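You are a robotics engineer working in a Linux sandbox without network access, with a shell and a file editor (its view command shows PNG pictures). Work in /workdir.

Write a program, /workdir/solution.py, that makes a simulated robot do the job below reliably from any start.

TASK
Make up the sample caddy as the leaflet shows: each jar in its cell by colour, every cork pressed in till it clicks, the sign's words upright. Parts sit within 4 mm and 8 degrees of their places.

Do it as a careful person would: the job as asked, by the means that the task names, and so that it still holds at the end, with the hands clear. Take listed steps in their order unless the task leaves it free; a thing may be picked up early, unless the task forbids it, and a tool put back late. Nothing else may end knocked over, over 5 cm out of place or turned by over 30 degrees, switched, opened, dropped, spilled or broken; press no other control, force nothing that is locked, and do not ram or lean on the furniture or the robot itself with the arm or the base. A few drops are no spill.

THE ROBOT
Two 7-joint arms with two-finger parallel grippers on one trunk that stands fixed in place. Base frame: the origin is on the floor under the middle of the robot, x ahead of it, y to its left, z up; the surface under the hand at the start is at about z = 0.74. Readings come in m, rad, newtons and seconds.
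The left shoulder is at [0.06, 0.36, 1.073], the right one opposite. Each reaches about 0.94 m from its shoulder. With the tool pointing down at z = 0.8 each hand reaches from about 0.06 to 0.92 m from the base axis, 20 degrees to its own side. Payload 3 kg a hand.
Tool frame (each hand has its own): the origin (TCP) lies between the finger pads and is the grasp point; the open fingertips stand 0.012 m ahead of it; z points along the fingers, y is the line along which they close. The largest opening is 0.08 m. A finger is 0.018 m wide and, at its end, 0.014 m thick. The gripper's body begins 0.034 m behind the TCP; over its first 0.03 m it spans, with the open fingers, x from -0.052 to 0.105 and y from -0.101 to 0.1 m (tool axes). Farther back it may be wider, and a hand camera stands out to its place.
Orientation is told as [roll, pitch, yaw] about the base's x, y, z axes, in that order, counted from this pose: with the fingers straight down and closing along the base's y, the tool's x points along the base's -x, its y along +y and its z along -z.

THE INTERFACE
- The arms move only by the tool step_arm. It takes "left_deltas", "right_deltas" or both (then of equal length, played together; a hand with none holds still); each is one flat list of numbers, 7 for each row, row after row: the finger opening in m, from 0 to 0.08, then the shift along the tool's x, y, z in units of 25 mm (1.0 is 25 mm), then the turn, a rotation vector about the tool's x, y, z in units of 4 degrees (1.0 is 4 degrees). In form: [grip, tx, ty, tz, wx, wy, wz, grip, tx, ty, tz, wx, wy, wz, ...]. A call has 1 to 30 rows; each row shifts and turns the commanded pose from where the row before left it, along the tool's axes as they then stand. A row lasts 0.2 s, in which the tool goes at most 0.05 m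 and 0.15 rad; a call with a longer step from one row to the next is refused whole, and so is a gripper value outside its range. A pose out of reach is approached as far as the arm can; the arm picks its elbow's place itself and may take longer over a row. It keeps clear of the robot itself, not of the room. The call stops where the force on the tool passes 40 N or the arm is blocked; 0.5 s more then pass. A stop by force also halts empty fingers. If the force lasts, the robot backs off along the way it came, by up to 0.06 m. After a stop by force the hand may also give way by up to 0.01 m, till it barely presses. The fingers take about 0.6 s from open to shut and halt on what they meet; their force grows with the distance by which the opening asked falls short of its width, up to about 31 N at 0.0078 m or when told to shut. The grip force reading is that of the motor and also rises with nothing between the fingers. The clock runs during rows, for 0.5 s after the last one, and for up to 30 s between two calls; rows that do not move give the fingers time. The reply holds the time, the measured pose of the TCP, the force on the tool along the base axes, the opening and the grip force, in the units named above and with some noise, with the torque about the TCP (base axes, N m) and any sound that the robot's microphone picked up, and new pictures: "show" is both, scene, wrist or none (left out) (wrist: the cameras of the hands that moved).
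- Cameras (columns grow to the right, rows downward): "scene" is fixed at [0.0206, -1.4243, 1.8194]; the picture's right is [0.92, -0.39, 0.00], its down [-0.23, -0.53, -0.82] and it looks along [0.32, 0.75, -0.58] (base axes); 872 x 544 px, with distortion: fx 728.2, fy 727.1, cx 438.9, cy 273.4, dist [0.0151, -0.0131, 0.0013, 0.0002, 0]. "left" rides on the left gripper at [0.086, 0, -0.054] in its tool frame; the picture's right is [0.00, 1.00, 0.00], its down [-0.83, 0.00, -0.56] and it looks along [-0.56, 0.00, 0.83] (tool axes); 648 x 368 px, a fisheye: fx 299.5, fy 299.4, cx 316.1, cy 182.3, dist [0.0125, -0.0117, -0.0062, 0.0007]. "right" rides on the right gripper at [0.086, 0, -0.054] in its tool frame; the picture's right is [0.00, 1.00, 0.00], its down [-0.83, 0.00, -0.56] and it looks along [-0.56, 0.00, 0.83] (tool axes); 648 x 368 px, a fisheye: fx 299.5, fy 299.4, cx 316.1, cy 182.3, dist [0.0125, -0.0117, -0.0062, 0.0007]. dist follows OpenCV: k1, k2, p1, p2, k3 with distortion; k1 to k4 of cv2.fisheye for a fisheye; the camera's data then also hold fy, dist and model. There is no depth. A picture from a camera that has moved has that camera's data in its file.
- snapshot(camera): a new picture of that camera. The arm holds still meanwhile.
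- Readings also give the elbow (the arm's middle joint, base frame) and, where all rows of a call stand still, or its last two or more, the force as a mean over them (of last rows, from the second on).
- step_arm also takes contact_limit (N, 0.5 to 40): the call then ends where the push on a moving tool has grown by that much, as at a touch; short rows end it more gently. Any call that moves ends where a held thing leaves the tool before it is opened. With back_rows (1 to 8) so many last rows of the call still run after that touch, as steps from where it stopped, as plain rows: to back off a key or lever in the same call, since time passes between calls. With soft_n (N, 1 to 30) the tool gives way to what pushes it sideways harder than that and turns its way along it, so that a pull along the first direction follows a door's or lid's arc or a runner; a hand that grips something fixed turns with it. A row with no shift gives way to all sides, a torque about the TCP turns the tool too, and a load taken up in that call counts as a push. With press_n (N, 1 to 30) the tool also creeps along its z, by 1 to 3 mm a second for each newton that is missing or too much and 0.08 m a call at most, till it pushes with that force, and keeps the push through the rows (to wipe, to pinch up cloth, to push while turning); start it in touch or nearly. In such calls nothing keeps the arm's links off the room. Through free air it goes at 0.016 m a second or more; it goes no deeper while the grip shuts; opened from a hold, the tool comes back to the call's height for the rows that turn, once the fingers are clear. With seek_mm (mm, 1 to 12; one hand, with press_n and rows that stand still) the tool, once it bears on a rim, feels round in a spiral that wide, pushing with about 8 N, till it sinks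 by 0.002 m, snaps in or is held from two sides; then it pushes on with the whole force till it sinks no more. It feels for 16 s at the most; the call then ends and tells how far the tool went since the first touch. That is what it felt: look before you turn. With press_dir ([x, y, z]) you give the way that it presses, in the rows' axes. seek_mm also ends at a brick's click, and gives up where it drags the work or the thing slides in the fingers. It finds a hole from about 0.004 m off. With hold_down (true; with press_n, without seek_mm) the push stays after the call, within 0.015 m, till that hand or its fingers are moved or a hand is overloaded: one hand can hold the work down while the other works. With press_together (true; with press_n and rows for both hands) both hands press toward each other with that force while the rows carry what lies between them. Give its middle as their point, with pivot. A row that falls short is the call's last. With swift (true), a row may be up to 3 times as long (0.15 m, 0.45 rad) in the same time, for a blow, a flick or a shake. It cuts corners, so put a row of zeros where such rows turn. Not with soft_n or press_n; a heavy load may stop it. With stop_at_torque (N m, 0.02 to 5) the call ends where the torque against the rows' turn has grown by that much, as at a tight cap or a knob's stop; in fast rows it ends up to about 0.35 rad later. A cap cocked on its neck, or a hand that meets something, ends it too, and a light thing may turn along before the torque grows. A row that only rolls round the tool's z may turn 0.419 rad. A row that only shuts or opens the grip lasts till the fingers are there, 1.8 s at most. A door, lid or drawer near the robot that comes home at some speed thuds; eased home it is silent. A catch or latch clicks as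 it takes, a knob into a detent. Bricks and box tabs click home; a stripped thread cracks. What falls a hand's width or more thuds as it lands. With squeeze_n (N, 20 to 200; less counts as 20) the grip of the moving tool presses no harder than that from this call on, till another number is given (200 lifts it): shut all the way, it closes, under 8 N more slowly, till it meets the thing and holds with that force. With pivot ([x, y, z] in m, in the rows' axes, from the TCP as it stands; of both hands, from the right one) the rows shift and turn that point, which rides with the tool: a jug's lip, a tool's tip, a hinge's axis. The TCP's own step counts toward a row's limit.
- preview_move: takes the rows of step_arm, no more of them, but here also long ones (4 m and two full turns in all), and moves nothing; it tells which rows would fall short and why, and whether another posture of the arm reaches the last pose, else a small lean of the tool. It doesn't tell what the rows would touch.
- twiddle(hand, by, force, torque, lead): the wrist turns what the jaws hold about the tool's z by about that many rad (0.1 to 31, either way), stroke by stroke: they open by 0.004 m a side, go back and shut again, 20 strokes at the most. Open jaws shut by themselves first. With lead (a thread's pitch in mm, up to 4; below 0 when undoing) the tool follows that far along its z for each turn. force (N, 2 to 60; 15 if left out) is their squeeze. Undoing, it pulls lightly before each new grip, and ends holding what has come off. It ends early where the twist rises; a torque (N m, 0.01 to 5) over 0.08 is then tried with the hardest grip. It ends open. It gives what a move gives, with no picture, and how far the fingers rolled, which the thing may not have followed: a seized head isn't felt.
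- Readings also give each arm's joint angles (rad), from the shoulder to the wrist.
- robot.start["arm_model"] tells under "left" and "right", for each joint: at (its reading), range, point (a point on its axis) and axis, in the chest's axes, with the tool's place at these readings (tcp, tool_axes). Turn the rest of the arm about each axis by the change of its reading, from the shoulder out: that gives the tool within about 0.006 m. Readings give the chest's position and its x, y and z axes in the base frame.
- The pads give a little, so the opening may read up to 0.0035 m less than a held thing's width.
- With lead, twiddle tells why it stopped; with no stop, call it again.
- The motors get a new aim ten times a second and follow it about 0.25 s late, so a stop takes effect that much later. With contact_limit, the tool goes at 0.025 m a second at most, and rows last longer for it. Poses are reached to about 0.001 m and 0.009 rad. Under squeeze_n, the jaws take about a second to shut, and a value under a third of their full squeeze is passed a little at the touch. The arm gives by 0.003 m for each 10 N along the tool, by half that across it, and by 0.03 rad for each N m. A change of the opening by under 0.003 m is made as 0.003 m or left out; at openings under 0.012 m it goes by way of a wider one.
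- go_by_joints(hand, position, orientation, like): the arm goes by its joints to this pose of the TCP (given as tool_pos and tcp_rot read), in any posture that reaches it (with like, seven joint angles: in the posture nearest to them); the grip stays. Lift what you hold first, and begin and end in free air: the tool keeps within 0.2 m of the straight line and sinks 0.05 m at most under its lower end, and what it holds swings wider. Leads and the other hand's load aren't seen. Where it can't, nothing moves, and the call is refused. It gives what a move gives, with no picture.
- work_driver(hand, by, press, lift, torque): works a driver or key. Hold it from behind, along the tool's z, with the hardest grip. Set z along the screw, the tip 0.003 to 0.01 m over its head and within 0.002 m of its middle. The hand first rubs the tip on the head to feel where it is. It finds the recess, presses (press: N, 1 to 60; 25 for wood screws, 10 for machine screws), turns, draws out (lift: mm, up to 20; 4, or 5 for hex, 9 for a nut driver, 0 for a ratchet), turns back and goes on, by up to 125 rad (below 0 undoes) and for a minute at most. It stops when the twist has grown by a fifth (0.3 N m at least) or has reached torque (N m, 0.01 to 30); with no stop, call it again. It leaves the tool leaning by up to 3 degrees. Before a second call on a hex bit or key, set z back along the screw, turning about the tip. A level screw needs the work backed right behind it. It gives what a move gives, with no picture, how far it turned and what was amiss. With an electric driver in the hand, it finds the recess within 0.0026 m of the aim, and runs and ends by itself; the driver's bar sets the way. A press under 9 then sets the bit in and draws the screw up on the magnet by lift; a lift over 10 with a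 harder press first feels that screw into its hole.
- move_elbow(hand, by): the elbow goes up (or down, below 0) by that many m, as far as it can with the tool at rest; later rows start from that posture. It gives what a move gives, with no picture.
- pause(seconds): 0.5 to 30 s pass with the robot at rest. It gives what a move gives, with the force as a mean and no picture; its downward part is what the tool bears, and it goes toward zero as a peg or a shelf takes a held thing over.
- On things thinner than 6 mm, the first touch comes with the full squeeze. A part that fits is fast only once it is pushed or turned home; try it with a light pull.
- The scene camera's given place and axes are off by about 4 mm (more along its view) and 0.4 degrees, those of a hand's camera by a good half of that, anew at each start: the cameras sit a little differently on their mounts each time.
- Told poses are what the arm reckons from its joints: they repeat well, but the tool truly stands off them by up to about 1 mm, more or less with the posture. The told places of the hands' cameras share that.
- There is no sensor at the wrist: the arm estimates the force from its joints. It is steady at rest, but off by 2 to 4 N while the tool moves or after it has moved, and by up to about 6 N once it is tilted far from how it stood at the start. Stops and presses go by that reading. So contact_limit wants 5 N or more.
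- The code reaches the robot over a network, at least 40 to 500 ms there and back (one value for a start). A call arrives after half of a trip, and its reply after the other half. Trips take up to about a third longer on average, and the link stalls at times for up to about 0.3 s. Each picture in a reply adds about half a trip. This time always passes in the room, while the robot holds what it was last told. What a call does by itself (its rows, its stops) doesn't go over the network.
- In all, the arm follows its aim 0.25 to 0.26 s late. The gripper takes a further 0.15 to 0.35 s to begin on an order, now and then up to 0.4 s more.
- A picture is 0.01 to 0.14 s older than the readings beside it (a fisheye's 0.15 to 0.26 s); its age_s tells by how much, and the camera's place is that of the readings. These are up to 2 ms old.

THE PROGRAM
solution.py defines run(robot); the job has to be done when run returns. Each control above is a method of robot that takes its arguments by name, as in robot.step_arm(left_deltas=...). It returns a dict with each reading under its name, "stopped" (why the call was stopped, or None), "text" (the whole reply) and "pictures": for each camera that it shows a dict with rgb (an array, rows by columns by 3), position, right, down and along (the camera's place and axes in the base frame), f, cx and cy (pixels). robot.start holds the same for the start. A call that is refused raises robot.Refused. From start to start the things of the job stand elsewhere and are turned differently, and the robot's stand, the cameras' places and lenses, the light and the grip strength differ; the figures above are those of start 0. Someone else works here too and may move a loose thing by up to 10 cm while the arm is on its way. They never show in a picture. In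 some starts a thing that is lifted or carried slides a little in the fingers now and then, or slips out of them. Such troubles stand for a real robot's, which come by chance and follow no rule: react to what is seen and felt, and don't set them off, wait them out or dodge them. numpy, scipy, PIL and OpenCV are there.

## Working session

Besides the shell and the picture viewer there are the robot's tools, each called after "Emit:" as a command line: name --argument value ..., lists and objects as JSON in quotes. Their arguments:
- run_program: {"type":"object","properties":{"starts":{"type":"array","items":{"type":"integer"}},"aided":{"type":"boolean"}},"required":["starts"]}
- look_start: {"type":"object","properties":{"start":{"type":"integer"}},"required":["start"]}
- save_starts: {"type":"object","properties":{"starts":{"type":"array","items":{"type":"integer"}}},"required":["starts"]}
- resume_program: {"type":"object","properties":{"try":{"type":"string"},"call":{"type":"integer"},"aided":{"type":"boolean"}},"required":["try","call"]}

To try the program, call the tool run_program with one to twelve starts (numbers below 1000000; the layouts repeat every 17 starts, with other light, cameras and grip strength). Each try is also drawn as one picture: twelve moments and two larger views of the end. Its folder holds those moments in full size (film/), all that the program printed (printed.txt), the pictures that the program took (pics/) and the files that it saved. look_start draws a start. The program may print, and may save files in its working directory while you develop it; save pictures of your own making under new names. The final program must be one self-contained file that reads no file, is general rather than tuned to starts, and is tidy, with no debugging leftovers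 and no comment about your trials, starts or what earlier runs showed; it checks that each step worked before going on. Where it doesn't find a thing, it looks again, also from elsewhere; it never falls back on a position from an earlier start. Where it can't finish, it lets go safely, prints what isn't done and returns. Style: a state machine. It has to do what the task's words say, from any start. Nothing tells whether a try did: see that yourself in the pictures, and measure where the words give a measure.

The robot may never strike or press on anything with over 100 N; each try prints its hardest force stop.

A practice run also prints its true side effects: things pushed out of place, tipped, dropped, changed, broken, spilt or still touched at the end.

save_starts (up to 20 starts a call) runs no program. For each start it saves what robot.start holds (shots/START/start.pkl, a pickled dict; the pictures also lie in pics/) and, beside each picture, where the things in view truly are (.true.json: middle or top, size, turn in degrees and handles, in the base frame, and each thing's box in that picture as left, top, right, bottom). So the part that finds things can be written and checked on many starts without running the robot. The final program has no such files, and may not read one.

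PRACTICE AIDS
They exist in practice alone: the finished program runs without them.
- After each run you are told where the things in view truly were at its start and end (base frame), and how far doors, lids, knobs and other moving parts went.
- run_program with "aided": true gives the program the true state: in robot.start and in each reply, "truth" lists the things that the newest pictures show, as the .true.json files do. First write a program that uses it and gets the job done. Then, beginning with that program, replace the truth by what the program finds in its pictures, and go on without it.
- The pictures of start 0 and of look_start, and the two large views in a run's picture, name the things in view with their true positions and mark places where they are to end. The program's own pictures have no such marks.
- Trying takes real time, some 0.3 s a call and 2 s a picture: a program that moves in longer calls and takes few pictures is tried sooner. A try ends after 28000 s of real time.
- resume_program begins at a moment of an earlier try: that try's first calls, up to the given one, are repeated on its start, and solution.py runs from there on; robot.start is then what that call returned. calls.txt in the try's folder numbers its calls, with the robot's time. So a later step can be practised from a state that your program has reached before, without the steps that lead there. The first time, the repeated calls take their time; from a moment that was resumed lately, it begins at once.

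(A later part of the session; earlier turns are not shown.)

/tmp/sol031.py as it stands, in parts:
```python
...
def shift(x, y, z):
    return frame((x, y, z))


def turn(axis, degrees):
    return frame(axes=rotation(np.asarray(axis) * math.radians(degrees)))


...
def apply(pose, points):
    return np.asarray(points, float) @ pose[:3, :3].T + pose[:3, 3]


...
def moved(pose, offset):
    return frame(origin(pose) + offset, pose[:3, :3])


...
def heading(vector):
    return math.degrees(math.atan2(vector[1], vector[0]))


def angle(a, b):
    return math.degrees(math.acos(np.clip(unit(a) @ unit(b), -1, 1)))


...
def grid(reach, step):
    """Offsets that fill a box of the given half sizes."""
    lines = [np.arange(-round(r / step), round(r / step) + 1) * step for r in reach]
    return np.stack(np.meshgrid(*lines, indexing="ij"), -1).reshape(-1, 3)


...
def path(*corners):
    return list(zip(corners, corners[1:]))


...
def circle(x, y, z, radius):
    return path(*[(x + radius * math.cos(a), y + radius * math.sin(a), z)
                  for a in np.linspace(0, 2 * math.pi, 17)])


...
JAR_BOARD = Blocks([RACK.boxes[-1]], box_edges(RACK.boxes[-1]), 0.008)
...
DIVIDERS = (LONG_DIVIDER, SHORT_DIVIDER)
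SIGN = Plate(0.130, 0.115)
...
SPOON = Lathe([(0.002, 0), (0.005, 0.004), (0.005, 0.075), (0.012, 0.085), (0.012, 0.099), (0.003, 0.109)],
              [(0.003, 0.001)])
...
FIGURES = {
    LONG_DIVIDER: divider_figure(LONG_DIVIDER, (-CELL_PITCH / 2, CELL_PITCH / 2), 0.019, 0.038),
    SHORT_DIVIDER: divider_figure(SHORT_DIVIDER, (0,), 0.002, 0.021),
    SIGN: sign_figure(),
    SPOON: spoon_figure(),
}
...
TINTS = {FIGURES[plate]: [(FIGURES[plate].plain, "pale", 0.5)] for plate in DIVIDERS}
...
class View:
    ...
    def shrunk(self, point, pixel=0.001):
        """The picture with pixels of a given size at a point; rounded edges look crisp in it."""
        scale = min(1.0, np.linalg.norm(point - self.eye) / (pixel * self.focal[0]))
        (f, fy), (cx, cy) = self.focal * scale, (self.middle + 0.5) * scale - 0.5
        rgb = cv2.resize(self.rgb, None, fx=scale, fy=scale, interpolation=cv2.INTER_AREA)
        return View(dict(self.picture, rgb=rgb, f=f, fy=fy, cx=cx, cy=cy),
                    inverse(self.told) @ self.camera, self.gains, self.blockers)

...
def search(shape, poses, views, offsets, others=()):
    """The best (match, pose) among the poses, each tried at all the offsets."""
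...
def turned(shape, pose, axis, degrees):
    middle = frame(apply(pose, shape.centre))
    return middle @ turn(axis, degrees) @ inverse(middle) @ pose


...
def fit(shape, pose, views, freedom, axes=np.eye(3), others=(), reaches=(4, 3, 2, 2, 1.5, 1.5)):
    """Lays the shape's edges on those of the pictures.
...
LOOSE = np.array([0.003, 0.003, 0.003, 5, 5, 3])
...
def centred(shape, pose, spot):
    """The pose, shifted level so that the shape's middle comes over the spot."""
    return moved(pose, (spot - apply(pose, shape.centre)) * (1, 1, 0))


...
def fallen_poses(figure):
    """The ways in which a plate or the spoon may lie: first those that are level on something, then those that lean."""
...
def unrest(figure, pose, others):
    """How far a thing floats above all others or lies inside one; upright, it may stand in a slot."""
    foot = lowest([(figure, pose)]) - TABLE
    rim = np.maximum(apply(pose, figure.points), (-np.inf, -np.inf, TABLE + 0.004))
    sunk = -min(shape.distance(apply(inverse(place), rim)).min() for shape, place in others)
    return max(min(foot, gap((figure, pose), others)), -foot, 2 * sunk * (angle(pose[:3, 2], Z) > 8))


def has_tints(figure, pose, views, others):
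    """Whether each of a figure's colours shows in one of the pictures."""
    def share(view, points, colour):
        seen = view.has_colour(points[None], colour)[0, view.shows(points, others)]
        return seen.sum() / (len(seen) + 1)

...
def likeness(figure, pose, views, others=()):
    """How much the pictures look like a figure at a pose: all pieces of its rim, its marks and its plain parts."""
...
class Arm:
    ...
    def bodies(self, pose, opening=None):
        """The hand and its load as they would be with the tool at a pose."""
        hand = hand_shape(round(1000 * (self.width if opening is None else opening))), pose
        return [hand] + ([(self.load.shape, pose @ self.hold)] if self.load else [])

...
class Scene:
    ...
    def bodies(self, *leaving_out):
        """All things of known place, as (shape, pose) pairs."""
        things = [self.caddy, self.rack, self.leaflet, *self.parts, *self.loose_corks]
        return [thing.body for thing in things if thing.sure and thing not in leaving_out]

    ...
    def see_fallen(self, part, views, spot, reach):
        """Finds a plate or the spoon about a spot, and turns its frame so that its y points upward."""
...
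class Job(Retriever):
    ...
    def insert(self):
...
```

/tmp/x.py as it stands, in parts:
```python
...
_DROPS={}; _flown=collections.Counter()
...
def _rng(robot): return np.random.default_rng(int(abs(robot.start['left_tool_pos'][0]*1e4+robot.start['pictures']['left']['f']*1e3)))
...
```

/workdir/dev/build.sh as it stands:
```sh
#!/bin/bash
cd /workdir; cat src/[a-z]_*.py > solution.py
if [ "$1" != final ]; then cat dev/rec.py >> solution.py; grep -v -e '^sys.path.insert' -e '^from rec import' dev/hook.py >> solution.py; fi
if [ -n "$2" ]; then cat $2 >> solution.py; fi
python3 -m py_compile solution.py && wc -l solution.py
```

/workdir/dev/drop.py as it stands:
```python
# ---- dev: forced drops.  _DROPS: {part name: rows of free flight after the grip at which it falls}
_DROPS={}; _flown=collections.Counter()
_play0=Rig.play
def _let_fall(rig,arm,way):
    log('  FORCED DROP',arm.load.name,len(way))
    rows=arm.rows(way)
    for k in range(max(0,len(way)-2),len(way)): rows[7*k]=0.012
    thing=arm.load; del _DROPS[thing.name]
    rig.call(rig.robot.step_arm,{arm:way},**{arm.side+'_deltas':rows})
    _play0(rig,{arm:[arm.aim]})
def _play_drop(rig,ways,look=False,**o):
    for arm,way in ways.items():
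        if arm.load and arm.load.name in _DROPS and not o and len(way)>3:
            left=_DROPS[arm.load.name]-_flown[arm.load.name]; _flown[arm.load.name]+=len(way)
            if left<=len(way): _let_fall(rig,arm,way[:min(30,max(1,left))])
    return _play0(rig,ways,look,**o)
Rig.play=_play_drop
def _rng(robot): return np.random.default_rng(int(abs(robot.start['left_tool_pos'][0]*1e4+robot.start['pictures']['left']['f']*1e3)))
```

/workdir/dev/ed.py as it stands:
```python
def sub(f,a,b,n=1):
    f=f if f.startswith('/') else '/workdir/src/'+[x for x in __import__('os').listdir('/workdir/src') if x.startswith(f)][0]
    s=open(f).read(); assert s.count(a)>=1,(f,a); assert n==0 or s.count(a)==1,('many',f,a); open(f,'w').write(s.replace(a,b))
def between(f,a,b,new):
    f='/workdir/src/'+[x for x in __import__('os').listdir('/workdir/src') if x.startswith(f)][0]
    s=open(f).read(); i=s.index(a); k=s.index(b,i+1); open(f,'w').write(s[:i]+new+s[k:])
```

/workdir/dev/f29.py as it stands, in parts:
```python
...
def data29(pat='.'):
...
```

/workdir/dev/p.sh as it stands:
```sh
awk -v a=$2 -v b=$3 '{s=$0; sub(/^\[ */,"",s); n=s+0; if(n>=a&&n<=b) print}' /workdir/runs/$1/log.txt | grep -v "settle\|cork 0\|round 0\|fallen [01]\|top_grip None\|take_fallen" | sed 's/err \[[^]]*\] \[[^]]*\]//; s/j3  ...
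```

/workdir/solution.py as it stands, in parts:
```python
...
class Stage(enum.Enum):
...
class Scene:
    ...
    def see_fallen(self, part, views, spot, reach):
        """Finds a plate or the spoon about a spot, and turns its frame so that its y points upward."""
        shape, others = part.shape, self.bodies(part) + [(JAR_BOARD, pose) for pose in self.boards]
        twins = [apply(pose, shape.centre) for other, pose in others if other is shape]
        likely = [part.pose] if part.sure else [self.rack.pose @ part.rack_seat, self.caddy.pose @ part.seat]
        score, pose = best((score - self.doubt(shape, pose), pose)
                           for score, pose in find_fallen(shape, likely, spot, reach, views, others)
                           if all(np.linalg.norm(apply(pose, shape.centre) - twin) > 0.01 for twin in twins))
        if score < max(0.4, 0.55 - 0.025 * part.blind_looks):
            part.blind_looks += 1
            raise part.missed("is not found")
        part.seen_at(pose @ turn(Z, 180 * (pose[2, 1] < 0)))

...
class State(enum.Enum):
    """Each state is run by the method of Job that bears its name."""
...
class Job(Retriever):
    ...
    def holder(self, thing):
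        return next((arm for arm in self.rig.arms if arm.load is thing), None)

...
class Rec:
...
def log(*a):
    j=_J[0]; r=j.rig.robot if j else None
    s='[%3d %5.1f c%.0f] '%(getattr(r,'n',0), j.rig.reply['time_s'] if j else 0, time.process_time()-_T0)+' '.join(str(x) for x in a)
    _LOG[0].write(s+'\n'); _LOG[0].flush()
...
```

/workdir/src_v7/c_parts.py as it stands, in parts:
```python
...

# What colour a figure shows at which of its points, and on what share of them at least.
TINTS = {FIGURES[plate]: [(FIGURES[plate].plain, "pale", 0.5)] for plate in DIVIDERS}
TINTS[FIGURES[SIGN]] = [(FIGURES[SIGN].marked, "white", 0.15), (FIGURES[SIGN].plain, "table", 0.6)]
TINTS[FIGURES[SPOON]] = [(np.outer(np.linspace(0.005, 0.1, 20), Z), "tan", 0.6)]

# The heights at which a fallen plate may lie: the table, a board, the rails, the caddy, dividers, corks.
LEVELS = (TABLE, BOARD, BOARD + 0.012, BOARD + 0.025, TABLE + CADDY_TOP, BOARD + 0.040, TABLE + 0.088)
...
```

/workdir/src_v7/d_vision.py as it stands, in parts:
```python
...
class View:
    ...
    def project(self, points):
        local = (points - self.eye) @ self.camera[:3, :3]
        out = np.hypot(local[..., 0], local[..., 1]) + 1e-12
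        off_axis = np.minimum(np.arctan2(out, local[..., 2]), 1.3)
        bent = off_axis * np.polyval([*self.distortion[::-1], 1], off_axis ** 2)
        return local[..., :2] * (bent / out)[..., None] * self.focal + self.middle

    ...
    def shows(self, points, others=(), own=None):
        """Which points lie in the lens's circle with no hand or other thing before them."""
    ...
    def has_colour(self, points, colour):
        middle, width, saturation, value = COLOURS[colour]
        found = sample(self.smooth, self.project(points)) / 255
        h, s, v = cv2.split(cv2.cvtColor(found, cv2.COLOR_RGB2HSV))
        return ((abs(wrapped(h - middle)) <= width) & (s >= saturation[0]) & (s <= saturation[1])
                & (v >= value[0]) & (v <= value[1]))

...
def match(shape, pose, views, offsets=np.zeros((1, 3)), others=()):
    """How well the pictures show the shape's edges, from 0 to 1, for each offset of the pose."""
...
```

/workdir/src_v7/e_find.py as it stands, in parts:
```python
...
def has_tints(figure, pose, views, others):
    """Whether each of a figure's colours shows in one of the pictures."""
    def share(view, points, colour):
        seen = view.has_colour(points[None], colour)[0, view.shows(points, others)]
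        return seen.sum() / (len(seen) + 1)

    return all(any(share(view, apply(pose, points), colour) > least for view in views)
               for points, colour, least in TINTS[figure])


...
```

```bash
cd /workdir/dev; sed "s/f29_\*/f3[01]_*/" f29.py > f31.py; cat > t92.py <<'EOF'
exec(open('/workdir/dev/f31.py').read())
def P_of(shape,c,top,tilt,pitch=0): return shift(*c)@turn(Z,top+90)@turn(Y,pitch)@turn(X,tilt)@shift(0,0,-shape.height/2)
for c in data29(sys.argv[1]):
    s,p=c['scene'],c['part']; V=c['V']; F=FIGURES[p.shape]; print(c['key'],np.round(c['spot'],3),c['reach'],c['truth'])
    others=s.bodies(p)+[(JAR_BOARD,q) for q in s.boards]
    small=[v.shrunk(c['spot'],.002) for v in V]
    for tilt in (30,35,40,45):
        P=P_of(p.shape,eval(sys.argv[2]),int(sys.argv[3]),tilt)
        Q=fit(F,fit(F,P,small,LOOSE,others=others),V,LOOSE/2,others=others)
        print(tilt,'rough %.2f'%search(F,[P],small,grid((.003,.003,0),.003))[0],'tints',has_tints(F,P,V,()),'unrest %.4f'%unrest(F,P,others),'like %.2f'%likeness(F,P,small),'| fit',np.round(apply(Q,F.centre),3),'%.0f'%angle(Q[:3,2],Z),'like %.2f'%likeness(F,Q,V+small,others),has_tints(F,Q,V,others),'%.4f'%unrest(F,Q,others))
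    break
EOF
python3 t92.py '170:31' '(.743,-.223,.792)' 180; python3 t92.py '159:68' '(.760,-.211,.763)' 180; grep -A12 "truly\|start 159" /dev/null; bash p.sh 030_start159 61 68 200
```

```text
170:31 sign [ 0.742 -0.204  0.76 ] 0.1 {'name': 'header sign', 'centre': [0.743, -0.223, 0.792], 'size': [0.13, 0.003, 0.115], 'yaw': -90.0, 'tilt': 40, 'foot_top_z': [0.748, 0.837]}
30 rough 0.62 tints True unrest 0.0080 like 0.50 | fit [ 0.74  -0.223  0.792] 28 like 0.31 False 0.0080
35 rough 0.65 tints True unrest 0.0062 like 0.58 | fit [ 0.743 -0.224  0.79 ] 36 like 0.64 True 0.0080
40 rough 0.69 tints True unrest 0.0001 like 0.64 | fit [ 0.743 -0.224  0.793] 41 like 0.73 True -0.0015
45 rough 0.66 tints True unrest 0.0033 like 0.51 | fit [ 0.742 -0.224  0.792] 43 like 0.60 True 0.0003
159:68 long  [ 0.662 -0.111  0.76 ] 0.1 {'name': 'long divider', 'centre': [0.76, -0.211, 0.763], 'size': [0.151, 0.003, 0.04], 'yaw': -90.0, 'tilt': 42, 'foot_top_z': [0.748, 0.779]}
30 rough 0.74 tints True unrest 0.0046 like 0.37 | fit [ 0.758 -0.211  0.761] 33 like 0.14 True 0.0079
35 rough 0.75 tints True unrest 0.0028 like 0.36 | fit [ 0.758 -0.209  0.761] 38 like 0.15 True 0.0069
40 rough 0.75 tints True unrest 0.0006 like 0.30 | fit [ 0.758 -0.212  0.761] 42 like 0.09 True 0.0041
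45 rough 0.72 tints True unrest 0.0030 like 0.22 | fit [ 0.759 -0.212  0.761] 43 like 0.07 True 0.0052
61   play r 3  {'cl': 15} [791.2 -219.6 804.9]  w 2.3 F [-2.0, -0.3, -1.2]   | vs truth [0.2 0.2 0.1] tilt 0 yaw -90.0
61 == insert long divider
61   FORCED DROP long divider 3
63 TROUBLE the long divider has slipped out of the fingers
63 == recover long divider
64   play r 6  {'cl': 25} [758.1 -198.7 932.1]  w 0.0 F [-3.5, 0.1, -1.7]   | true [745 -222 768] tilt 5 yaw -90.0
64 == find_fallen long divider
65   play r 19 L  [724.9 -183.8 946.9]  w 79.8 F [-1.4, -0.9, -2.4]   | true [745 -222 768] tilt 5 yaw -90.0
66   play r 14 L  [735.9 -229.7 947.4]  w 79.8 F [-3.1, 1.2, 0.4]   | true [745 -222 768] tilt 5 yaw -90.0
66 TROUBLE the long divider is not found
66 == recover long divider
66 == find_fallen long divider
67   play r 12 L  [627.5 -101.6 947.1]  w 79.8 F [-1.8, -0.5, -0.9]   | true [745 -222 768] tilt 5 yaw -90.0
68   play r 14 L  [645.3 -145.1 947.0]  w 79.8 F [-3.7, 2.0, -0.1]   | true [745 -222 768] tilt 5 yaw -90.0
68   see_fallen long divider centre [773.9 -226.6 787.6] lean 63 x-heading -51 top-heading -126  | vs truth [13.9 -15.6 24.6] tilt 42 yaw -90.0
68 == retrieve long divider
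```

```bash
cd /workdir/dev; cat > t93.py <<'EOF'
exec(open('/workdir/dev/f31.py').read())
for c in data29(sys.argv[1]):
    s,p=c['scene'],c['part']; V=c['V']; F=figure=FIGURES[p.shape]; spot=c['spot']; T=np.array(c['truth']['centre'])
    others=s.bodies(p)+[(JAR_BOARD,q) for q in s.boards]
    small=[v.shrunk(spot,.002) for v in V]; across=grid((0.033, 0.033, 0), 0.003); t0=time.process_time()
    poses=list(fallen_poses(F))[1]; offsets=np.vstack([across, across + 0.01 * Z]); reach=c['reach']
    rough = [search(figure, [centred(figure, pose, spot + tile)], small, offsets) for tile in grid((reach - 0.033, reach - 0.033, 0), 0.066) for pose in poses]
    print(time.process_time()-t0,len(rough))
    d=lambda P:(np.round(apply(P,F.centre),3),round(angle(P[:3,2],Z)),round(heading(P[:3,2])))
    for sc,P in rough:
        if np.linalg.norm(apply(P,F.centre)-T)<.012 and sc>.45: print('near %.2f'%sc,d(P),has_tints(F,P,V,()),'%.4f'%unrest(F,P,others),'%.2f'%likeness(F,P,small))
    ok=[P for sc,P in rough if sc>.25 and has_tints(F,P,V,()) and unrest(F,P,others)<.009]; print(len(ok),time.process_time()-t0)
    for l,P in sorted(((likeness(F,P,small),P) for P in ok),key=lambda x:-x[0])[:8]: print('%.2f'%l,d(P))
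    break
EOF
timeout 280 python3 t93.py '170:31'; cat /tmp/dump31?.log
```

```text
264.140602574 19980
near 0.46 (array([ 0.742, -0.225,  0.8  ]), 0, 0) False 0.0000 0.25
near 0.46 (array([ 0.742, -0.225,  0.8  ]), 0, 0) False 0.0000 0.25
near 0.52 (array([ 0.748, -0.231,  0.798]), 20, -162) False 0.0080 0.25
near 0.54 (array([ 0.739, -0.228,  0.794]), 30, 168) True 0.0114 0.42
near 0.69 (array([ 0.748, -0.225,  0.794]), 30, -174) False 0.0080 0.41
near 0.62 (array([ 0.748, -0.225,  0.794]), 30, -168) False 0.0080 0.31
near 0.47 (array([ 0.751, -0.225,  0.794]), 30, -156) False 0.0080 0.45
near 0.57 (array([ 0.745, -0.225,  0.798]), 40, 174) True 0.0071 0.50
near 0.67 (array([ 0.745, -0.222,  0.788]), 40, 180) True 0.0080 0.60
near 0.61 (array([ 0.751, -0.225,  0.791]), 50, 180) False 0.0093 0.41
near 0.54 (array([ 0.745, -0.225,  0.791]), 50, 174) True 0.0117 0.42
187 268.38906993700004
0.82 (array([ 0.823, -0.105,  0.788]), 40, -174)
0.73 (array([ 0.823, -0.105,  0.788]), 40, -168)
0.60 (array([ 0.745, -0.222,  0.788]), 40, 180)
0.56 (array([ 0.805, -0.171,  0.81 ]), 117, -53)
0.56 (array([ 0.805, -0.105,  0.796]), 90, 84)
0.56 (array([ 0.826, -0.105,  0.781]), 130, 0)
0.54 (array([ 0.808, -0.105,  0.796]), 90, 78)
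0.50 (array([ 0.814, -0.114,  0.794]), 30, 180)
{'sign': 10}
166 2 38
{'sign': 4}
170 2 34
{'sign': 9}
171 2 34
{'sign': 11}
173 2 42
{'sign': 4}
168 1 40
```

```bash
cd /workdir/dev; cat > t94.py <<'EOF'
exec(open('/workdir/dev/f31.py').read())
def P_of(shape,c,top,tilt,pitch=0): return shift(*c)@turn(Z,top+90)@turn(Y,pitch)@turn(X,tilt)@shift(0,0,-shape.height/2)
ims=[]
for key,L in (('170:31',[((.823,-.105,.788),-174,40),((.745,-.222,.788),180,40)]),('168:39',[((.837,-.017,.8),-27,117),((.742,-.142,.792),180,40)])):
  for c in data29(key):
    s,p=c['scene'],c['part']; V=c['V']; F=FIGURES[SIGN]; others=s.bodies(p)+[(JAR_BOARD,q) for q in s.boards]
    for v in V:
        im=np.ascontiguousarray(v.rgb[...,::-1]).copy()
        for a in L:
            P=P_of(SIGN,*a)
            for u in v.project(apply(P,F.points)[None])[0]: cv2.circle(im,tuple(int(x) for x in u),1,(0,0,255),-1)
            sh=lambda pts,col:'%.2f/%d'%((x:=v.has_colour(apply(P,pts)[None],col)[0,v.shows(apply(P,pts),())]).mean(),len(x))
            top=np.array([(x,0,.11) for x in np.linspace(-.055,.055,30)])
            print(key,a,'rim',[round(match(q,P,[v])[0],2) for q in F.pieces],'white',sh(F.marked,'white'),'mk table',sh(F.marked,'table'),'plain',sh(F.plain,'table'),'top',sh(top,'table'))
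        ims.append(im)
    break
cv2.imwrite('/workdir/v/a.png',np.vstack([np.hstack(ims[i:i+2]) for i in range(0,len(ims),2)]))
EOF
python3 t94.py; grep -n "^def search" -A22 ../src/d_vision.py;  grep -n "^def match" -A16 ../src/d_vision.py
```

```text
170:31 ((0.823, -0.105, 0.788), -174, 40) rim [np.float64(0.81), np.float64(0.54)] white 0.92/64 mk table 0.06/64 plain 0.30/96 top 0.07/30
170:31 ((0.745, -0.222, 0.788), 180, 40) rim [np.float64(0.61), np.float64(0.37)] white 0.78/64 mk table 0.27/64 plain 1.00/96 top 1.00/30
170:31 ((0.823, -0.105, 0.788), -174, 40) rim [np.float64(0.67), np.float64(0.69)] white 0.00/64 mk table 1.00/64 plain 0.77/96 top 1.00/30
170:31 ((0.745, -0.222, 0.788), 180, 40) rim [np.float64(0.59), np.float64(0.61)] white 0.73/64 mk table 0.31/64 plain 1.00/96 top 1.00/30
168:39 ((0.837, -0.017, 0.8), -27, 117) rim [np.float64(0.43), np.float64(0.15)] white 0.44/64 mk table 0.45/64 plain 0.86/96 top 0.40/30
168:39 ((0.742, -0.142, 0.792), 180, 40) rim [np.float64(0.65), np.float64(0.58)] white 0.16/64 mk table 0.58/64 plain 0.92/96 top 0.87/30
168:39 ((0.837, -0.017, 0.8), -27, 117) rim [np.float64(0.1), np.float64(0.26)] white 0.36/64 mk table 0.59/64 plain 0.98/96 top 0.50/30
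168:39 ((0.742, -0.142, 0.792), 180, 40) rim [np.float64(0.6), np.float64(0.46)] white 0.31/64 mk table 0.33/64 plain 0.74/96 top 1.00/30
132:def search(shape, poses, views, offsets, others=()):
133-    """The best (match, pose) among the poses, each tried at all the offsets."""
134-    best = -1.0, poses[0]
135-    for pose in poses:
136-        scores = match(shape, pose, views, offsets, others)
137-        if scores.max() > best[0]:
138-            best = scores.max(), moved(pose, offsets[scores.argmax()])
139-    return best
140-
141-
142-def edge_equations(shape, pose, view, others, reach):
143-    """Points, pixel misses and the misses' gradients, weighted against stray edges."""
144-    points, pixels, shifts, normals = view.edges_of(shape, pose, others)
145-    if not len(points):
146-        return points, np.zeros(0), points
147-    miss, contrast = view.nearest_edges(pixels, normals, reach)
148-    weight = np.clip(contrast / 25 - 0.15, 0, 1) / np.sqrt(1 + (miss / (0.3 * reach)) ** 2) / reach
149-    return points, miss * weight, np.einsum("pab,pb->pa", shifts, normals) * weight[:, None]
150-
151-
152-def turned(shape, pose, axis, degrees):
153-    middle = frame(apply(pose, shape.centre))
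154-    return middle @ turn(axis, degrees) @ inverse(middle) @ pose
119:def match(shape, pose, views, offsets=np.zeros((1, 3)), others=()):
120-    """How well the pictures show the shape's edges, from 0 to 1, for each offset of the pose."""
121-    total, count = np.zeros(len(offsets)), 0
122-    for view in views:
123-        _, pixels, shifts, normals = view.edges_of(shape, pose, others)
124-        if len(pixels):
125-            spots = pixels + (offsets @ shifts.transpose(1, 0, 2).reshape(3, -1)).reshape(len(offsets), -1, 2)
126-            wanted = np.c_[normals[:, 0] ** 2 - normals[:, 1] ** 2, 2 * normals.prod(1)]
127-            total += sample(view.edge_field, spots).reshape(len(offsets), -1) @ wanted.ravel()
128-            count += len(pixels)
129-    return total / (count + 10)
130-
131-
132-def search(shape, poses, views, offsets, others=()):
133-    """The best (match, pose) among the poses, each tried at all the offsets."""
134-    best = -1.0, poses[0]
135-    for pose in poses:
```

View /workdir/v/a.png

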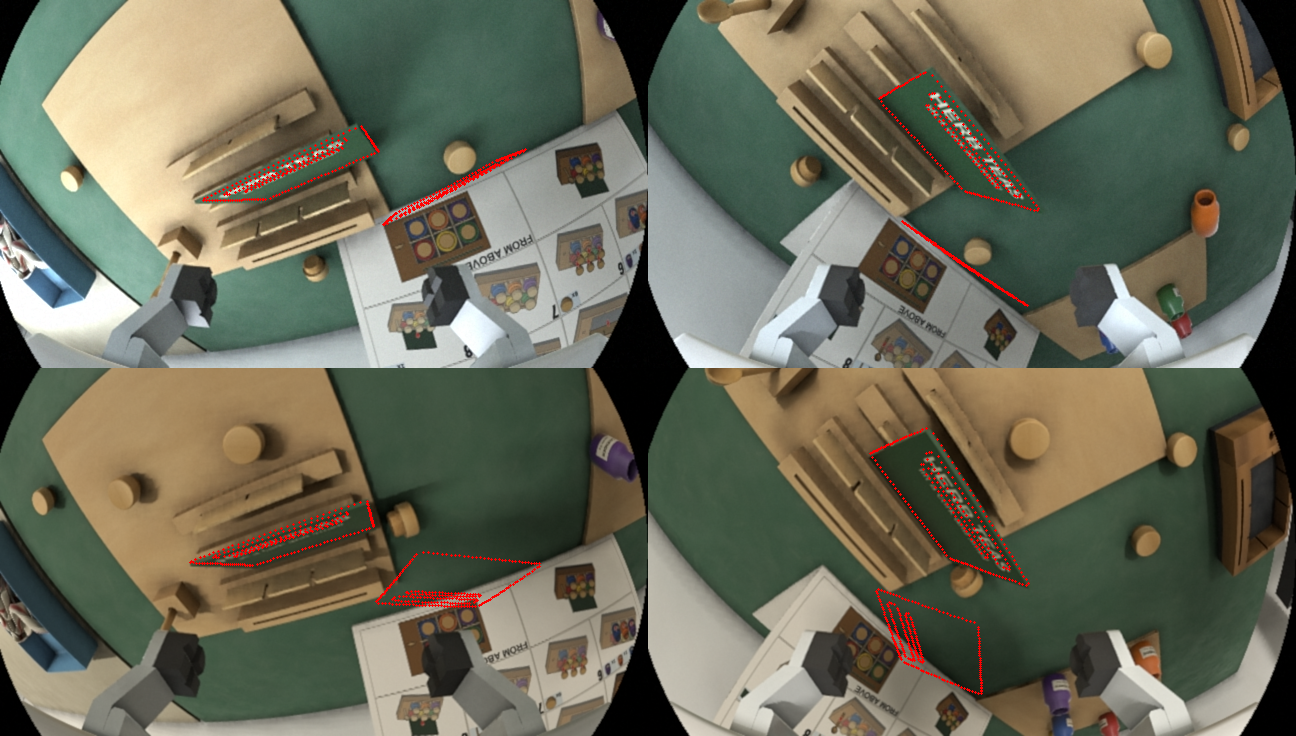

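```bash
cd /workdir; cat > /tmp/e4.py <<'EOF'
import sys; sys.path.insert(0,'/workdir/dev')
from ed import *
sub('e_','''    """Whether each of a figure's colours shows in one of the pictures."""''','''    """Whether one of the pictures shows all of a figure's colours."""''')
sub('e_','''    return all(any(share(view, apply(pose, points), colour) > least for view in views)
               for points, colour, least in TINTS[figure])''','''    return any(all(share(view, apply(pose, points), colour) > least for points, colour, least in TINTS[figure])
               for view in views)''')
sub('c_','''TINTS[FIGURES[SIGN]] = [(FIGURES[SIGN].marked, "white", 0.15), (FIGURES[SIGN].plain, "table", 0.6)]''','''TINTS[FIGURES[SIGN]] = [(FIGURES[SIGN].marked, "white", 0.15), (FIGURES[SIGN].plain, "table", 0.6),
                        (np.linspace((-0.055, 0, 0.11), (0.055, 0, 0.11), 30), "table", 0.55)]''')
EOF
python3 /tmp/e4.py; cd dev; sed "s/f29_\*/f[23][019]_*/" f29.py > f31.py; cat > t95.py <<'EOF'
exec(open('/workdir/dev/f31.py').read())
def P_of(shape,c,top,tilt,pitch=0): return shift(*c)@turn(Z,top+90)@turn(Y,pitch)@turn(X,tilt)@shift(0,0,-shape.height/2)
seen=set()
for c in data29('sign'):
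    if not c['truth']: continue
    t=c['truth']; k=(c['start'],tuple(np.round(t['centre'],2)),c['reach'])
    if k in seen: continue
    seen.add(k); s,p=c['scene'],c['part']; V=c['V']; F=FIGURES[SIGN]; others=s.bodies(p)+[(JAR_BOARD,q) for q in s.boards]
    small=[v.shrunk(c['spot'],.002) for v in V]
    Ps=[P_of(SIGN,t['centre'],t['yaw']+d,tl) for d in (90,-90) for tl in (t['tilt'],180-t['tilt'])]
    P=max(Ps,key=lambda P: likeness(F,P,small)); Q=fit(F,P,V,LOOSE/2,others=others)
    g=np.random.default_rng(0); ok=np.mean([has_tints(F,turned(F,moved(Q,g.uniform(-1,1,3)*(.002,.002,.004)),Z,g.uniform(-3,3)),V,()) for _ in range(20)])
    print(c['key'],t['tilt'],'%.2f'%likeness(F,Q,V+small,others),has_tints(F,Q,V,others),ok,end=' | ')
EOF
timeout 250 python3 t95.py; echo;  timeout 200 python3 t90.py 2 5 6 2>&1 | cut -c1-330; cat /tmp/dump31b.log
```

```text
140:364 sign 90 0.70 True 1.0 | 140:366 sign 90 0.75 True 1.0 | 140:373 sign 90 0.75 True 1.0 | 140:383 sign 90 0.64 True 1.0 | 140:386 sign 90 0.61 True 1.0 | 142:428 sign 62 0.93 True 1.0 | 142:441 sign 62 0.96 True 1.0 | 143:412 sign 90 0.72 True 1.0 | 143:414 sign 90 0.83 True 1.0 | 144:50 sign 90 0.67 True 1.0 | 144:52 sign 90 0.81 True 1.0 | 144:59 sign 90 0.84 True 1.0 | 144:66 sign 90 0.81 True 1.0 | 144:80 sign 90 0.82 True 1.0 | 144:129 sign 90 0.92 True 1.0 | 144:139 sign 4 0.66 False 0.0 | 147:40 sign 66 0.84 True 1.0 | 147:43 sign 66 1.02 True 1.0 | 147:50 sign 67 0.95 True 1.0 | 149:380 sign 90 0.83 True 1.0 | 149:382 sign 90 0.94 True 1.0 | 149:389 sign 90 0.95 True 1.0 | 149:401 sign 90 0.89 True 1.0 | 151:39 sign 40 0.69 False 0.0 | 151:41 sign 40 0.67 False 0.0 | 153:31 sign 86 0.55 True 1.0 | 153:33 sign 86 0.51 True 1.0 | 153:41 sign 90 0.78 True 1.0 | 153:48 sign 90 0.84 True 1.0 | 153:55 sign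 90 0.95 True 1.0 | 159:32 sign 63 0.91 True 1.0 | 159:34 sign 63 0.94 True 1.0 | 159:41 sign 65 0.96 True 1.0 | 159:48 sign 90 0.83 False 0.0 | 166:35 sign 66 1.00 True 1.0 | 166:37 sign 66 0.99 True 1.0 | 168:39 sign 40 0.64 False 0.0 | 170:31 sign 40 0.72 False 0.0 | 170:33 sign 40 0.83 True 1.0 | 171:31 sign 98 0.92 True 0.85 | 171:33 sign 98 0.79 True 0.9 | 173:39 sign 55 0.90 True 1.0 | 173:41 sign 55 0.90 True 1.0 | 
   slide right [(526, -42, -179), (526, -62, -179), (526, -82, -179), (526, -102, -179), (526, -122, -179), (526, -142, -179), (526, -162, -179)]
   slide right [(526, -162, -179), (506, -162, -179), (486, -162, -179), (466, -162, -179)]
   slide right [(466, -162, -179), (446, -162, -179), (426, -182, -179), (426, -182, -157), (426, -182, -134), (426, -182, -112), (426, -162, -112), (426, -162, -89), (422, -138, -90)]
2 171 sign OK 19s tip_up drag tip_up drag tip_up drag tip_up insert
5 168 sign OK 1s insert
6 170 sign OK 1s insert
{'sign': 11}
173 2 42
{'sign': 4}
168 1 40
{'sign': 5}
167 8 72
```

```bash
cd /workdir/dev; cat > t96.py <<'EOF'
exec(open('/workdir/dev/f31.py').read())
def P_of(shape,c,top,tilt,pitch=0): return shift(*c)@turn(Z,top+90)@turn(Y,pitch)@turn(X,tilt)@shift(0,0,-shape.height/2)
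for c in data29('144:139|151:39|151:41|168:39|170:31|159:48'):
    t=c['truth']; s,p=c['scene'],c['part']; V=c['V']; F=FIGURES[SIGN]; others=s.bodies(p)+[(JAR_BOARD,q) for q in s.boards]
    small=[v.shrunk(c['spot'],.002) for v in V]
    Ps=[P_of(SIGN,t['centre'],t['yaw']+d,tl) for d in (90,-90) for tl in (t['tilt'],180-t['tilt'])]
    for P in Ps:
      Q=fit(F,P,V,LOOSE/2,others=others); l=likeness(F,Q,V+small,others)
      if l>.55: print(c['key'],'%.2f'%l,round(angle(Q[:3,2],Z)),round(heading(Q[:3,2])),[[round(float(v.has_colour(apply(Q,pts)[None],col)[0,v.shows(apply(Q,pts),others)].mean()),2) for pts,col,_ in TINTS[F]] for v in V])
EOF
python3 t96.py 2>&1 | grep -v Warn
```

```text
  if l>.55: print(c['key'],'%.2f'%l,round(angle(Q[:3,2],Z)),round(heading(Q[:3,2])),[[round(float(v.has_colour(apply(Q,pts)[None],col)[0,v.shows(apply(Q,pts),others)].mean()),2) for pts,col,_ in TINTS[F]] for v in V])
  ret = ret.dtype.type(ret / rcount)
144:139 sign 0.66 176 96 [[0.0, 0.59, 1.0], [0.0, 0.99, 1.0]]
144:139 sign 0.67 4 -88 [[0.47, 1.0, 1.0], [0.0, 0.99, 1.0]]
151:39 sign 0.69 138 0 [[0.0, 0.77, 0.0], [0.0, 1.0, 0.0]]
151:39 sign 0.70 42 -180 [[0.12, 0.76, 1.0], [0.3, 0.73, 1.0]]
151:41 sign 0.67 138 0 [[0.0, 1.0, 0.0], [0.0, 0.82, 0.0]]
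151:41 sign 0.66 42 -180 [[0.22, 0.77, 1.0], [0.31, 0.69, 1.0]]
159:48 sign 0.83 90 180 [[0.38, 1.0, nan], [0.36, 1.0, 0.3]]
159:48 sign 0.83 90 180 [[0.38, 1.0, nan], [0.36, 1.0, 0.3]]
168:39 sign 0.64 138 0 [[0.0, 0.71, 0.0], [0.0, 0.9, 0.0]]
168:39 sign 0.68 42 -180 [[0.2, 0.69, 1.0], [0.34, 0.67, 1.0]]
170:31 sign 0.72 140 0 [[0.0, 0.74, 0.07], [0.0, 0.65, 0.87]]
170:31 sign 0.73 41 -180 [[0.83, 1.0, 1.0], [0.73, 1.0, 1.0]]
```

```bash
cd /workdir; cat > /tmp/e5.py <<'EOF'
import sys; sys.path.insert(0,'/workdir/dev')
from ed import *
sub('e_','''    return any(all(share(view, apply(pose, points), colour) > least for points, colour, least in TINTS[figure])
               for view in views)''','''    return any(all(least <= share(view, apply(pose, points), colour) < most for points, colour, least, most in TINTS[figure])
               for view in views)''')
between('c_','# What colour a figure shows','# The heights at which a fallen','''# What colour a figure shows at which of its points, and on what share of them at least and at most.
TINTS = {FIGURES[plate]: [(FIGURES[plate].plain, "pale", 0.5, 1)] for plate in DIVIDERS}
TINTS[FIGURES[SIGN]] = [(FIGURES[SIGN].marked, "white", 0.15, 1), (FIGURES[SIGN].plain, "table", 0.6, 1),
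                        (np.linspace((-0.055, 0, 0.11), (0.055, 0, 0.11), 30), "white", 0, 0.25)]
TINTS[FIGURES[SPOON]] = [(np.outer(np.linspace(0.005, 0.1, 20), Z), "tan", 0.6, 1)]

''')
EOF
python3 /tmp/e5.py; cd dev; sed -i 's/for pts,col,_ in/for pts,col,*_ in/' t96.py; python3 t96.py 2>&1 | grep  "^1"; cat > t97.py <<'EOF'
exec(open('/workdir/dev/f31.py').read())
for c in data29(sys.argv[1]):
    s,p=c['scene'],c['part']; t0=time.process_time()
    try: s.see_fallen(p,c['V'],c['spot'],c['reach']); o=err(c,p.pose) if c['truth'] else 'FOUND? %s'%np.round(p.centre,3)
    except Trouble: o='none'
    print(c['key'],c['reach'],o,'%.0fs'%(time.process_time()-t0),flush=True)
EOF
(OMP_NUM_THREADS=1 timeout 500 python3 t97.py '168:39' > /tmp/a1.log 2>&1 &); OMP_NUM_THREADS=1 timeout 250 python3 t90.py 3 4 2>&1 | cut -c1-330; cat /tmp/a1.log
```

```text
144:139 sign 0.66 176 96 [[0.0, 0.59, 0.0], [0.0, 0.99, 0.0]]
144:139 sign 0.67 4 -88 [[0.47, 1.0, 0.0], [0.0, 0.99, 0.0]]
151:39 sign 0.69 138 0 [[0.0, 0.77, 0.0], [0.0, 1.0, 0.0]]
151:39 sign 0.70 42 -180 [[0.12, 0.76, 0.0], [0.3, 0.73, 0.0]]
151:41 sign 0.67 138 0 [[0.0, 1.0, 0.0], [0.0, 0.82, 0.0]]
151:41 sign 0.66 42 -180 [[0.22, 0.77, 0.0], [0.31, 0.69, 0.0]]
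159:48 sign 0.83 90 180 [[0.38, 1.0, nan], [0.36, 1.0, 0.0]]
159:48 sign 0.83 90 180 [[0.38, 1.0, nan], [0.36, 1.0, 0.0]]
168:39 sign 0.64 138 0 [[0.0, 0.71, 0.0], [0.0, 0.9, 0.0]]
168:39 sign 0.68 42 -180 [[0.2, 0.69, 0.0], [0.34, 0.67, 0.0]]
170:31 sign 0.72 140 0 [[0.0, 0.74, 0.0], [0.0, 0.65, 0.0]]
170:31 sign 0.73 41 -180 [[0.83, 1.0, 0.0], [0.73, 1.0, 0.0]]
3 167 sign FAIL 227s tip_up drag !the sign cannot be moved tip_up drag !the sign cannot be moved tip_up drag !the sign cannot be moved
   slide right [(474, -132, 180), (454, -132, 180), (434, -112, 180), (414, -92, 180), (414, -92, -158), (414, -92, -135), (414, -92, -113), (394, -72, -113), (394, -72, -90), (401, -49, -90)]
168:39 sign 0.1 none 212s
```

```bash
cd /workdir/dev; cat > t93.py <<'EOF'
exec(open('/workdir/dev/f31.py').read())
for c in data29(sys.argv[1]):
    s,p=c['scene'],c['part']; V=c['V']; F=figure=FIGURES[p.shape]; spot=c['spot']; T=np.array(c['truth']['centre']); print(spot,T)
    others=s.bodies(p)+[(JAR_BOARD,q) for q in s.boards]
    small=[v.shrunk(spot,.002) for v in V]; across=grid((0.033, 0.033, 0), 0.003); t0=time.process_time()
    poses=list(fallen_poses(F))[1]; offsets=np.vstack([across, across + 0.01 * Z]); reach=c['reach']
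    tiles=[t for t in grid((reach - 0.033, reach - 0.033, 0), 0.066) if abs(spot+t-T)[:2].max()<.036]
    rough = [search(figure, [centred(figure, pose, spot + tile)], small, offsets) for tile in tiles for pose in poses]
    print(time.process_time()-t0,len(rough))
    d=lambda P:(np.round(apply(P,F.centre),3),round(angle(P[:3,2],Z)),round(heading(P[:3,2])))
    for sc,P in rough:
        if np.linalg.norm(apply(P,F.centre)-T)<.012 and sc>.4: print('near %.2f'%sc,d(P),has_tints(F,P,V,()),'%.4f'%unrest(F,P,others),'%.2f'%likeness(F,P,small),[[round(float(v.has_colour(apply(P,pts)[None],col)[0,v.shows(apply(P,pts),())].mean()),2) for pts,col,*_ in TINTS[F]] for v in V])
    break
EOF
timeout 280 python3 t93.py '168:39'
```

```text
[ 0.7341 -0.1244  0.76  ] [ 0.742 -0.142  0.792]
30.332658116 2220
near 0.48 (array([ 0.734, -0.139,  0.8  ]), 10, -6) False 0.0080 0.25 [[0.0, 0.15, 0.0], [0.0, 0.7, 0.0]]
near 0.45 (array([ 0.743, -0.136,  0.798]), 20, -6) False 0.0080 0.19 [[0.0, 0.43, 0.0], [0.0, 0.78, 0.0]]
near 0.44 (array([ 0.74 , -0.139,  0.798]), 20, 0) False 0.0080 0.16 [[0.0, 0.16, 0.0], [0.0, 0.73, 0.0]]
near 0.42 (array([ 0.737, -0.139,  0.798]), 20, 6) False 0.0080 0.10 [[0.0, 0.09, 0.0], [0.0, 0.58, 0.0]]
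near 0.59 (array([ 0.749, -0.136,  0.798]), 20, -168) False 0.0080 0.29 [[0.0, 0.52, 0.0], [0.0, 0.74, 0.0]]
near 0.55 (array([ 0.746, -0.133,  0.798]), 20, -162) False 0.0080 0.28 [[0.0, 0.44, 0.0], [0.0, 0.74, 0.0]]
near 0.41 (array([ 0.743, -0.136,  0.794]), 30, -6) False 0.0080 0.10 [[0.0, 0.23, 0.0], [0.0, 0.65, 0.0]]
near 0.56 (array([ 0.752, -0.136,  0.794]), 30, -168) False 0.0095 0.06 [[0.0, 0.4, 0.0], [0.0, 0.49, 0.0]]
near 0.43 (array([ 0.731, -0.139,  0.788]), 40, 6) False 0.0080 0.09 [[0.0, 0.14, 0.0], [0.0, 0.24, 0.0]]
near 0.55 (array([ 0.737, -0.139,  0.788]), 40, 174) False 0.0080 0.47 [[0.0, 0.53, 0.0], [0.06, 0.94, 0.0]]
near 0.67 (array([ 0.746, -0.139,  0.788]), 40, 180) True 0.0080 0.61 [[0.66, 0.74, 0.0], [0.53, 0.67, 0.0]]
near 0.54 (array([ 0.734, -0.136,  0.788]), 40, -168) False 0.0080 0.40 [[0.0, 0.52, 0.0], [0.08, 0.83, 0.0]]
near 0.45 (array([ 0.737, -0.136,  0.784]), 104, -179) False 0.0056 0.13 [[0.0, 0.03, 0.0], [0.0, 0.4, 0.0]]
near 0.48 (array([ 0.737, -0.139,  0.784]), 104, -175) False 0.0013 0.09 [[0.0, 0.22, 0.0], [0.0, 0.36, 0.0]]
near 0.42 (array([ 0.743, -0.142,  0.784]), 76, -163) False 0.0038 0.12 [[0.0, 0.14, 0.0], [0.0, 0.44, 0.0]]
near 0.42 (array([ 0.74 , -0.151,  0.787]), 90, -12) False 0.0114 -0.04 [[0.0, 0.09, 0.0], [0.0, 0.45, 0.0]]
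near 0.42 (array([ 0.743, -0.142,  0.798]), 111, -175) False 0.0087 0.08 [[0.0, 0.28, 0.0], [0.0, 0.43, 0.0]]
near 0.50 (array([ 0.74 , -0.136,  0.783]), 120, 12) False 0.0114 0.25 [[0.0, 0.24, 0.0], [0.0, 0.47, 0.0]]
near 0.44 (array([ 0.734, -0.148,  0.788]), 111, -179) False 0.0113 -0.04 [[0.0, 0.08, 0.0], [0.0, 0.19, 0.0]]
near 0.46 (array([ 0.734, -0.145,  0.798]), 111, -173) False 0.0006 0.04 [[0.0, 0.14, 0.0], [0.0, 0.33, 0.0]]
near 0.41 (array([ 0.743, -0.142,  0.798]), 111, -167) False 0.0033 0.04 [[0.0, 0.11, 0.0], [0.0, 0.35, 0.0]]
near 0.42 (array([ 0.737, -0.151,  0.787]), 90, 174) False 0.0114 -0.08 [[0.0, 0.22, 0.0], [0.0, 0.4, 0.0]]
near 0.45 (array([ 0.74 , -0.148,  0.798]), 69, 1) False 0.0030 0.06 [[0.0, 0.15, 0.0], [0.0, 0.67, 0.0]]
near 0.42 (array([ 0.737, -0.148,  0.798]), 69, 7) False 0.0033 0.04 [[0.0, 0.2, 0.0], [0.0, 0.55, 0.0]]
near 0.43 (array([ 0.737, -0.139,  0.788]), 69, -155) False 0.0094 0.18 [[0.0, 0.33, 0.0], [0.0, 0.59, 0.0]]
near 0.40 (array([ 0.746, -0.142,  0.786]), 90, -156) False 0.0077 0.09 [[0.0, 0.32, 0.0], [0.0, 0.41, 0.0]]
near 0.52 (array([ 0.74 , -0.139,  0.8  ]), 117, -41) False 0.0108 0.35 [[0.0, 0.48, 0.0], [0.0, 0.64, 0.0]]
near 0.55 (array([ 0.74 , -0.136,  0.8  ]), 117, -35) False 0.0102 0.31 [[0.0, 0.49, 0.0], [0.0, 0.66, 0.0]]
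near 0.47 (array([ 0.737, -0.139,  0.791]), 130, -174) False 0.0117 0.14 [[0.0, 0.09, 0.0], [0.0, 0.44, 0.0]]
near 0.43 (array([ 0.74 , -0.148,  0.8  ]), 117, -169) False 0.0059 0.02 [[0.0, 0.18, 0.0], [0.0, 0.33, 0.0]]
near 0.60 (array([ 0.752, -0.142,  0.791]), 50, 180) False 0.0106 0.36 [[0.47, 0.0, 0.0], [0.31, 0.33, 0.0]]
near 0.55 (array([ 0.749, -0.142,  0.791]), 50, 174) False 0.0117 0.34 [[0.19, 0.2, 0.0], [0.34, 0.39, 0.03]]
```

```bash
cd /workdir; python3 - <<'EOF'
import sys; sys.path.insert(0,'/workdir/dev')
from ed import *
sub('h_','if score < max(0.4, 0.55 - 0.025 * part.blind_looks):','if score < max(0.4, (0.47 if shape is SIGN else 0.55) - 0.025 * part.blind_looks):')
EOF
cat > dev/x9.py <<'EOF'
# ---- dev: one forced drop in the real state machine, short
def run(robot):
    _LOG[0]=open('log.txt','w'); g=_rng(robot)
    j=Job(Rec(robot,None)); _J[0]=j; s=j.scene
    j.given_up|=set(s.corks)|set(s.jars.values())|{s.spoon}
    if g.random()<.58: _DROPS['sign']=int(g.integers(4,15)); j.given_up|=set(s.dividers[1:]); last=s.sign
    else: k=int(g.integers(2)); last=s.dividers[k]; _DROPS[last.name]=int(g.integers(3,14)); j.given_up|=set(s.dividers[k+1:])
    ch=Job.choose
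    def choose(j):
        if last.stage is Stage.DONE or j.rig.robot.n>_CAP or j.troubles[State.CHOOSE,last]>3: return State.END
        return ch(j)
    Job.choose=choose
    log('PLAN',_DROPS); print(_DROPS)
    try: j.run()
    except Exception:
        log(traceback.format_exc()); print('EXC',traceback.format_exc().splitlines()[-1][:200])
    log('END'); print(last.name,last.stage.name,'held',bool(j.holder(last)))
_CAP=135
EOF
cat dev/drop.py dev/x9.py > /tmp/x.py; bash dev/build.sh dev /tmp/x.py; cp solution.py /tmp/sol032.py; cd dev; timeout 200 python3 t90.py 0 1 7 8 2>&1 | grep -v slide | cut -c1-200
```

```text
2814 solution.py
0 166 sign OK 24s tip_up drag tip_up drag tip_up drag tip_up insert
1 173 sign OK 1s insert
7 160 second short divider OK 0s insert
8 153 long divider OK 1s lay_out insert
```

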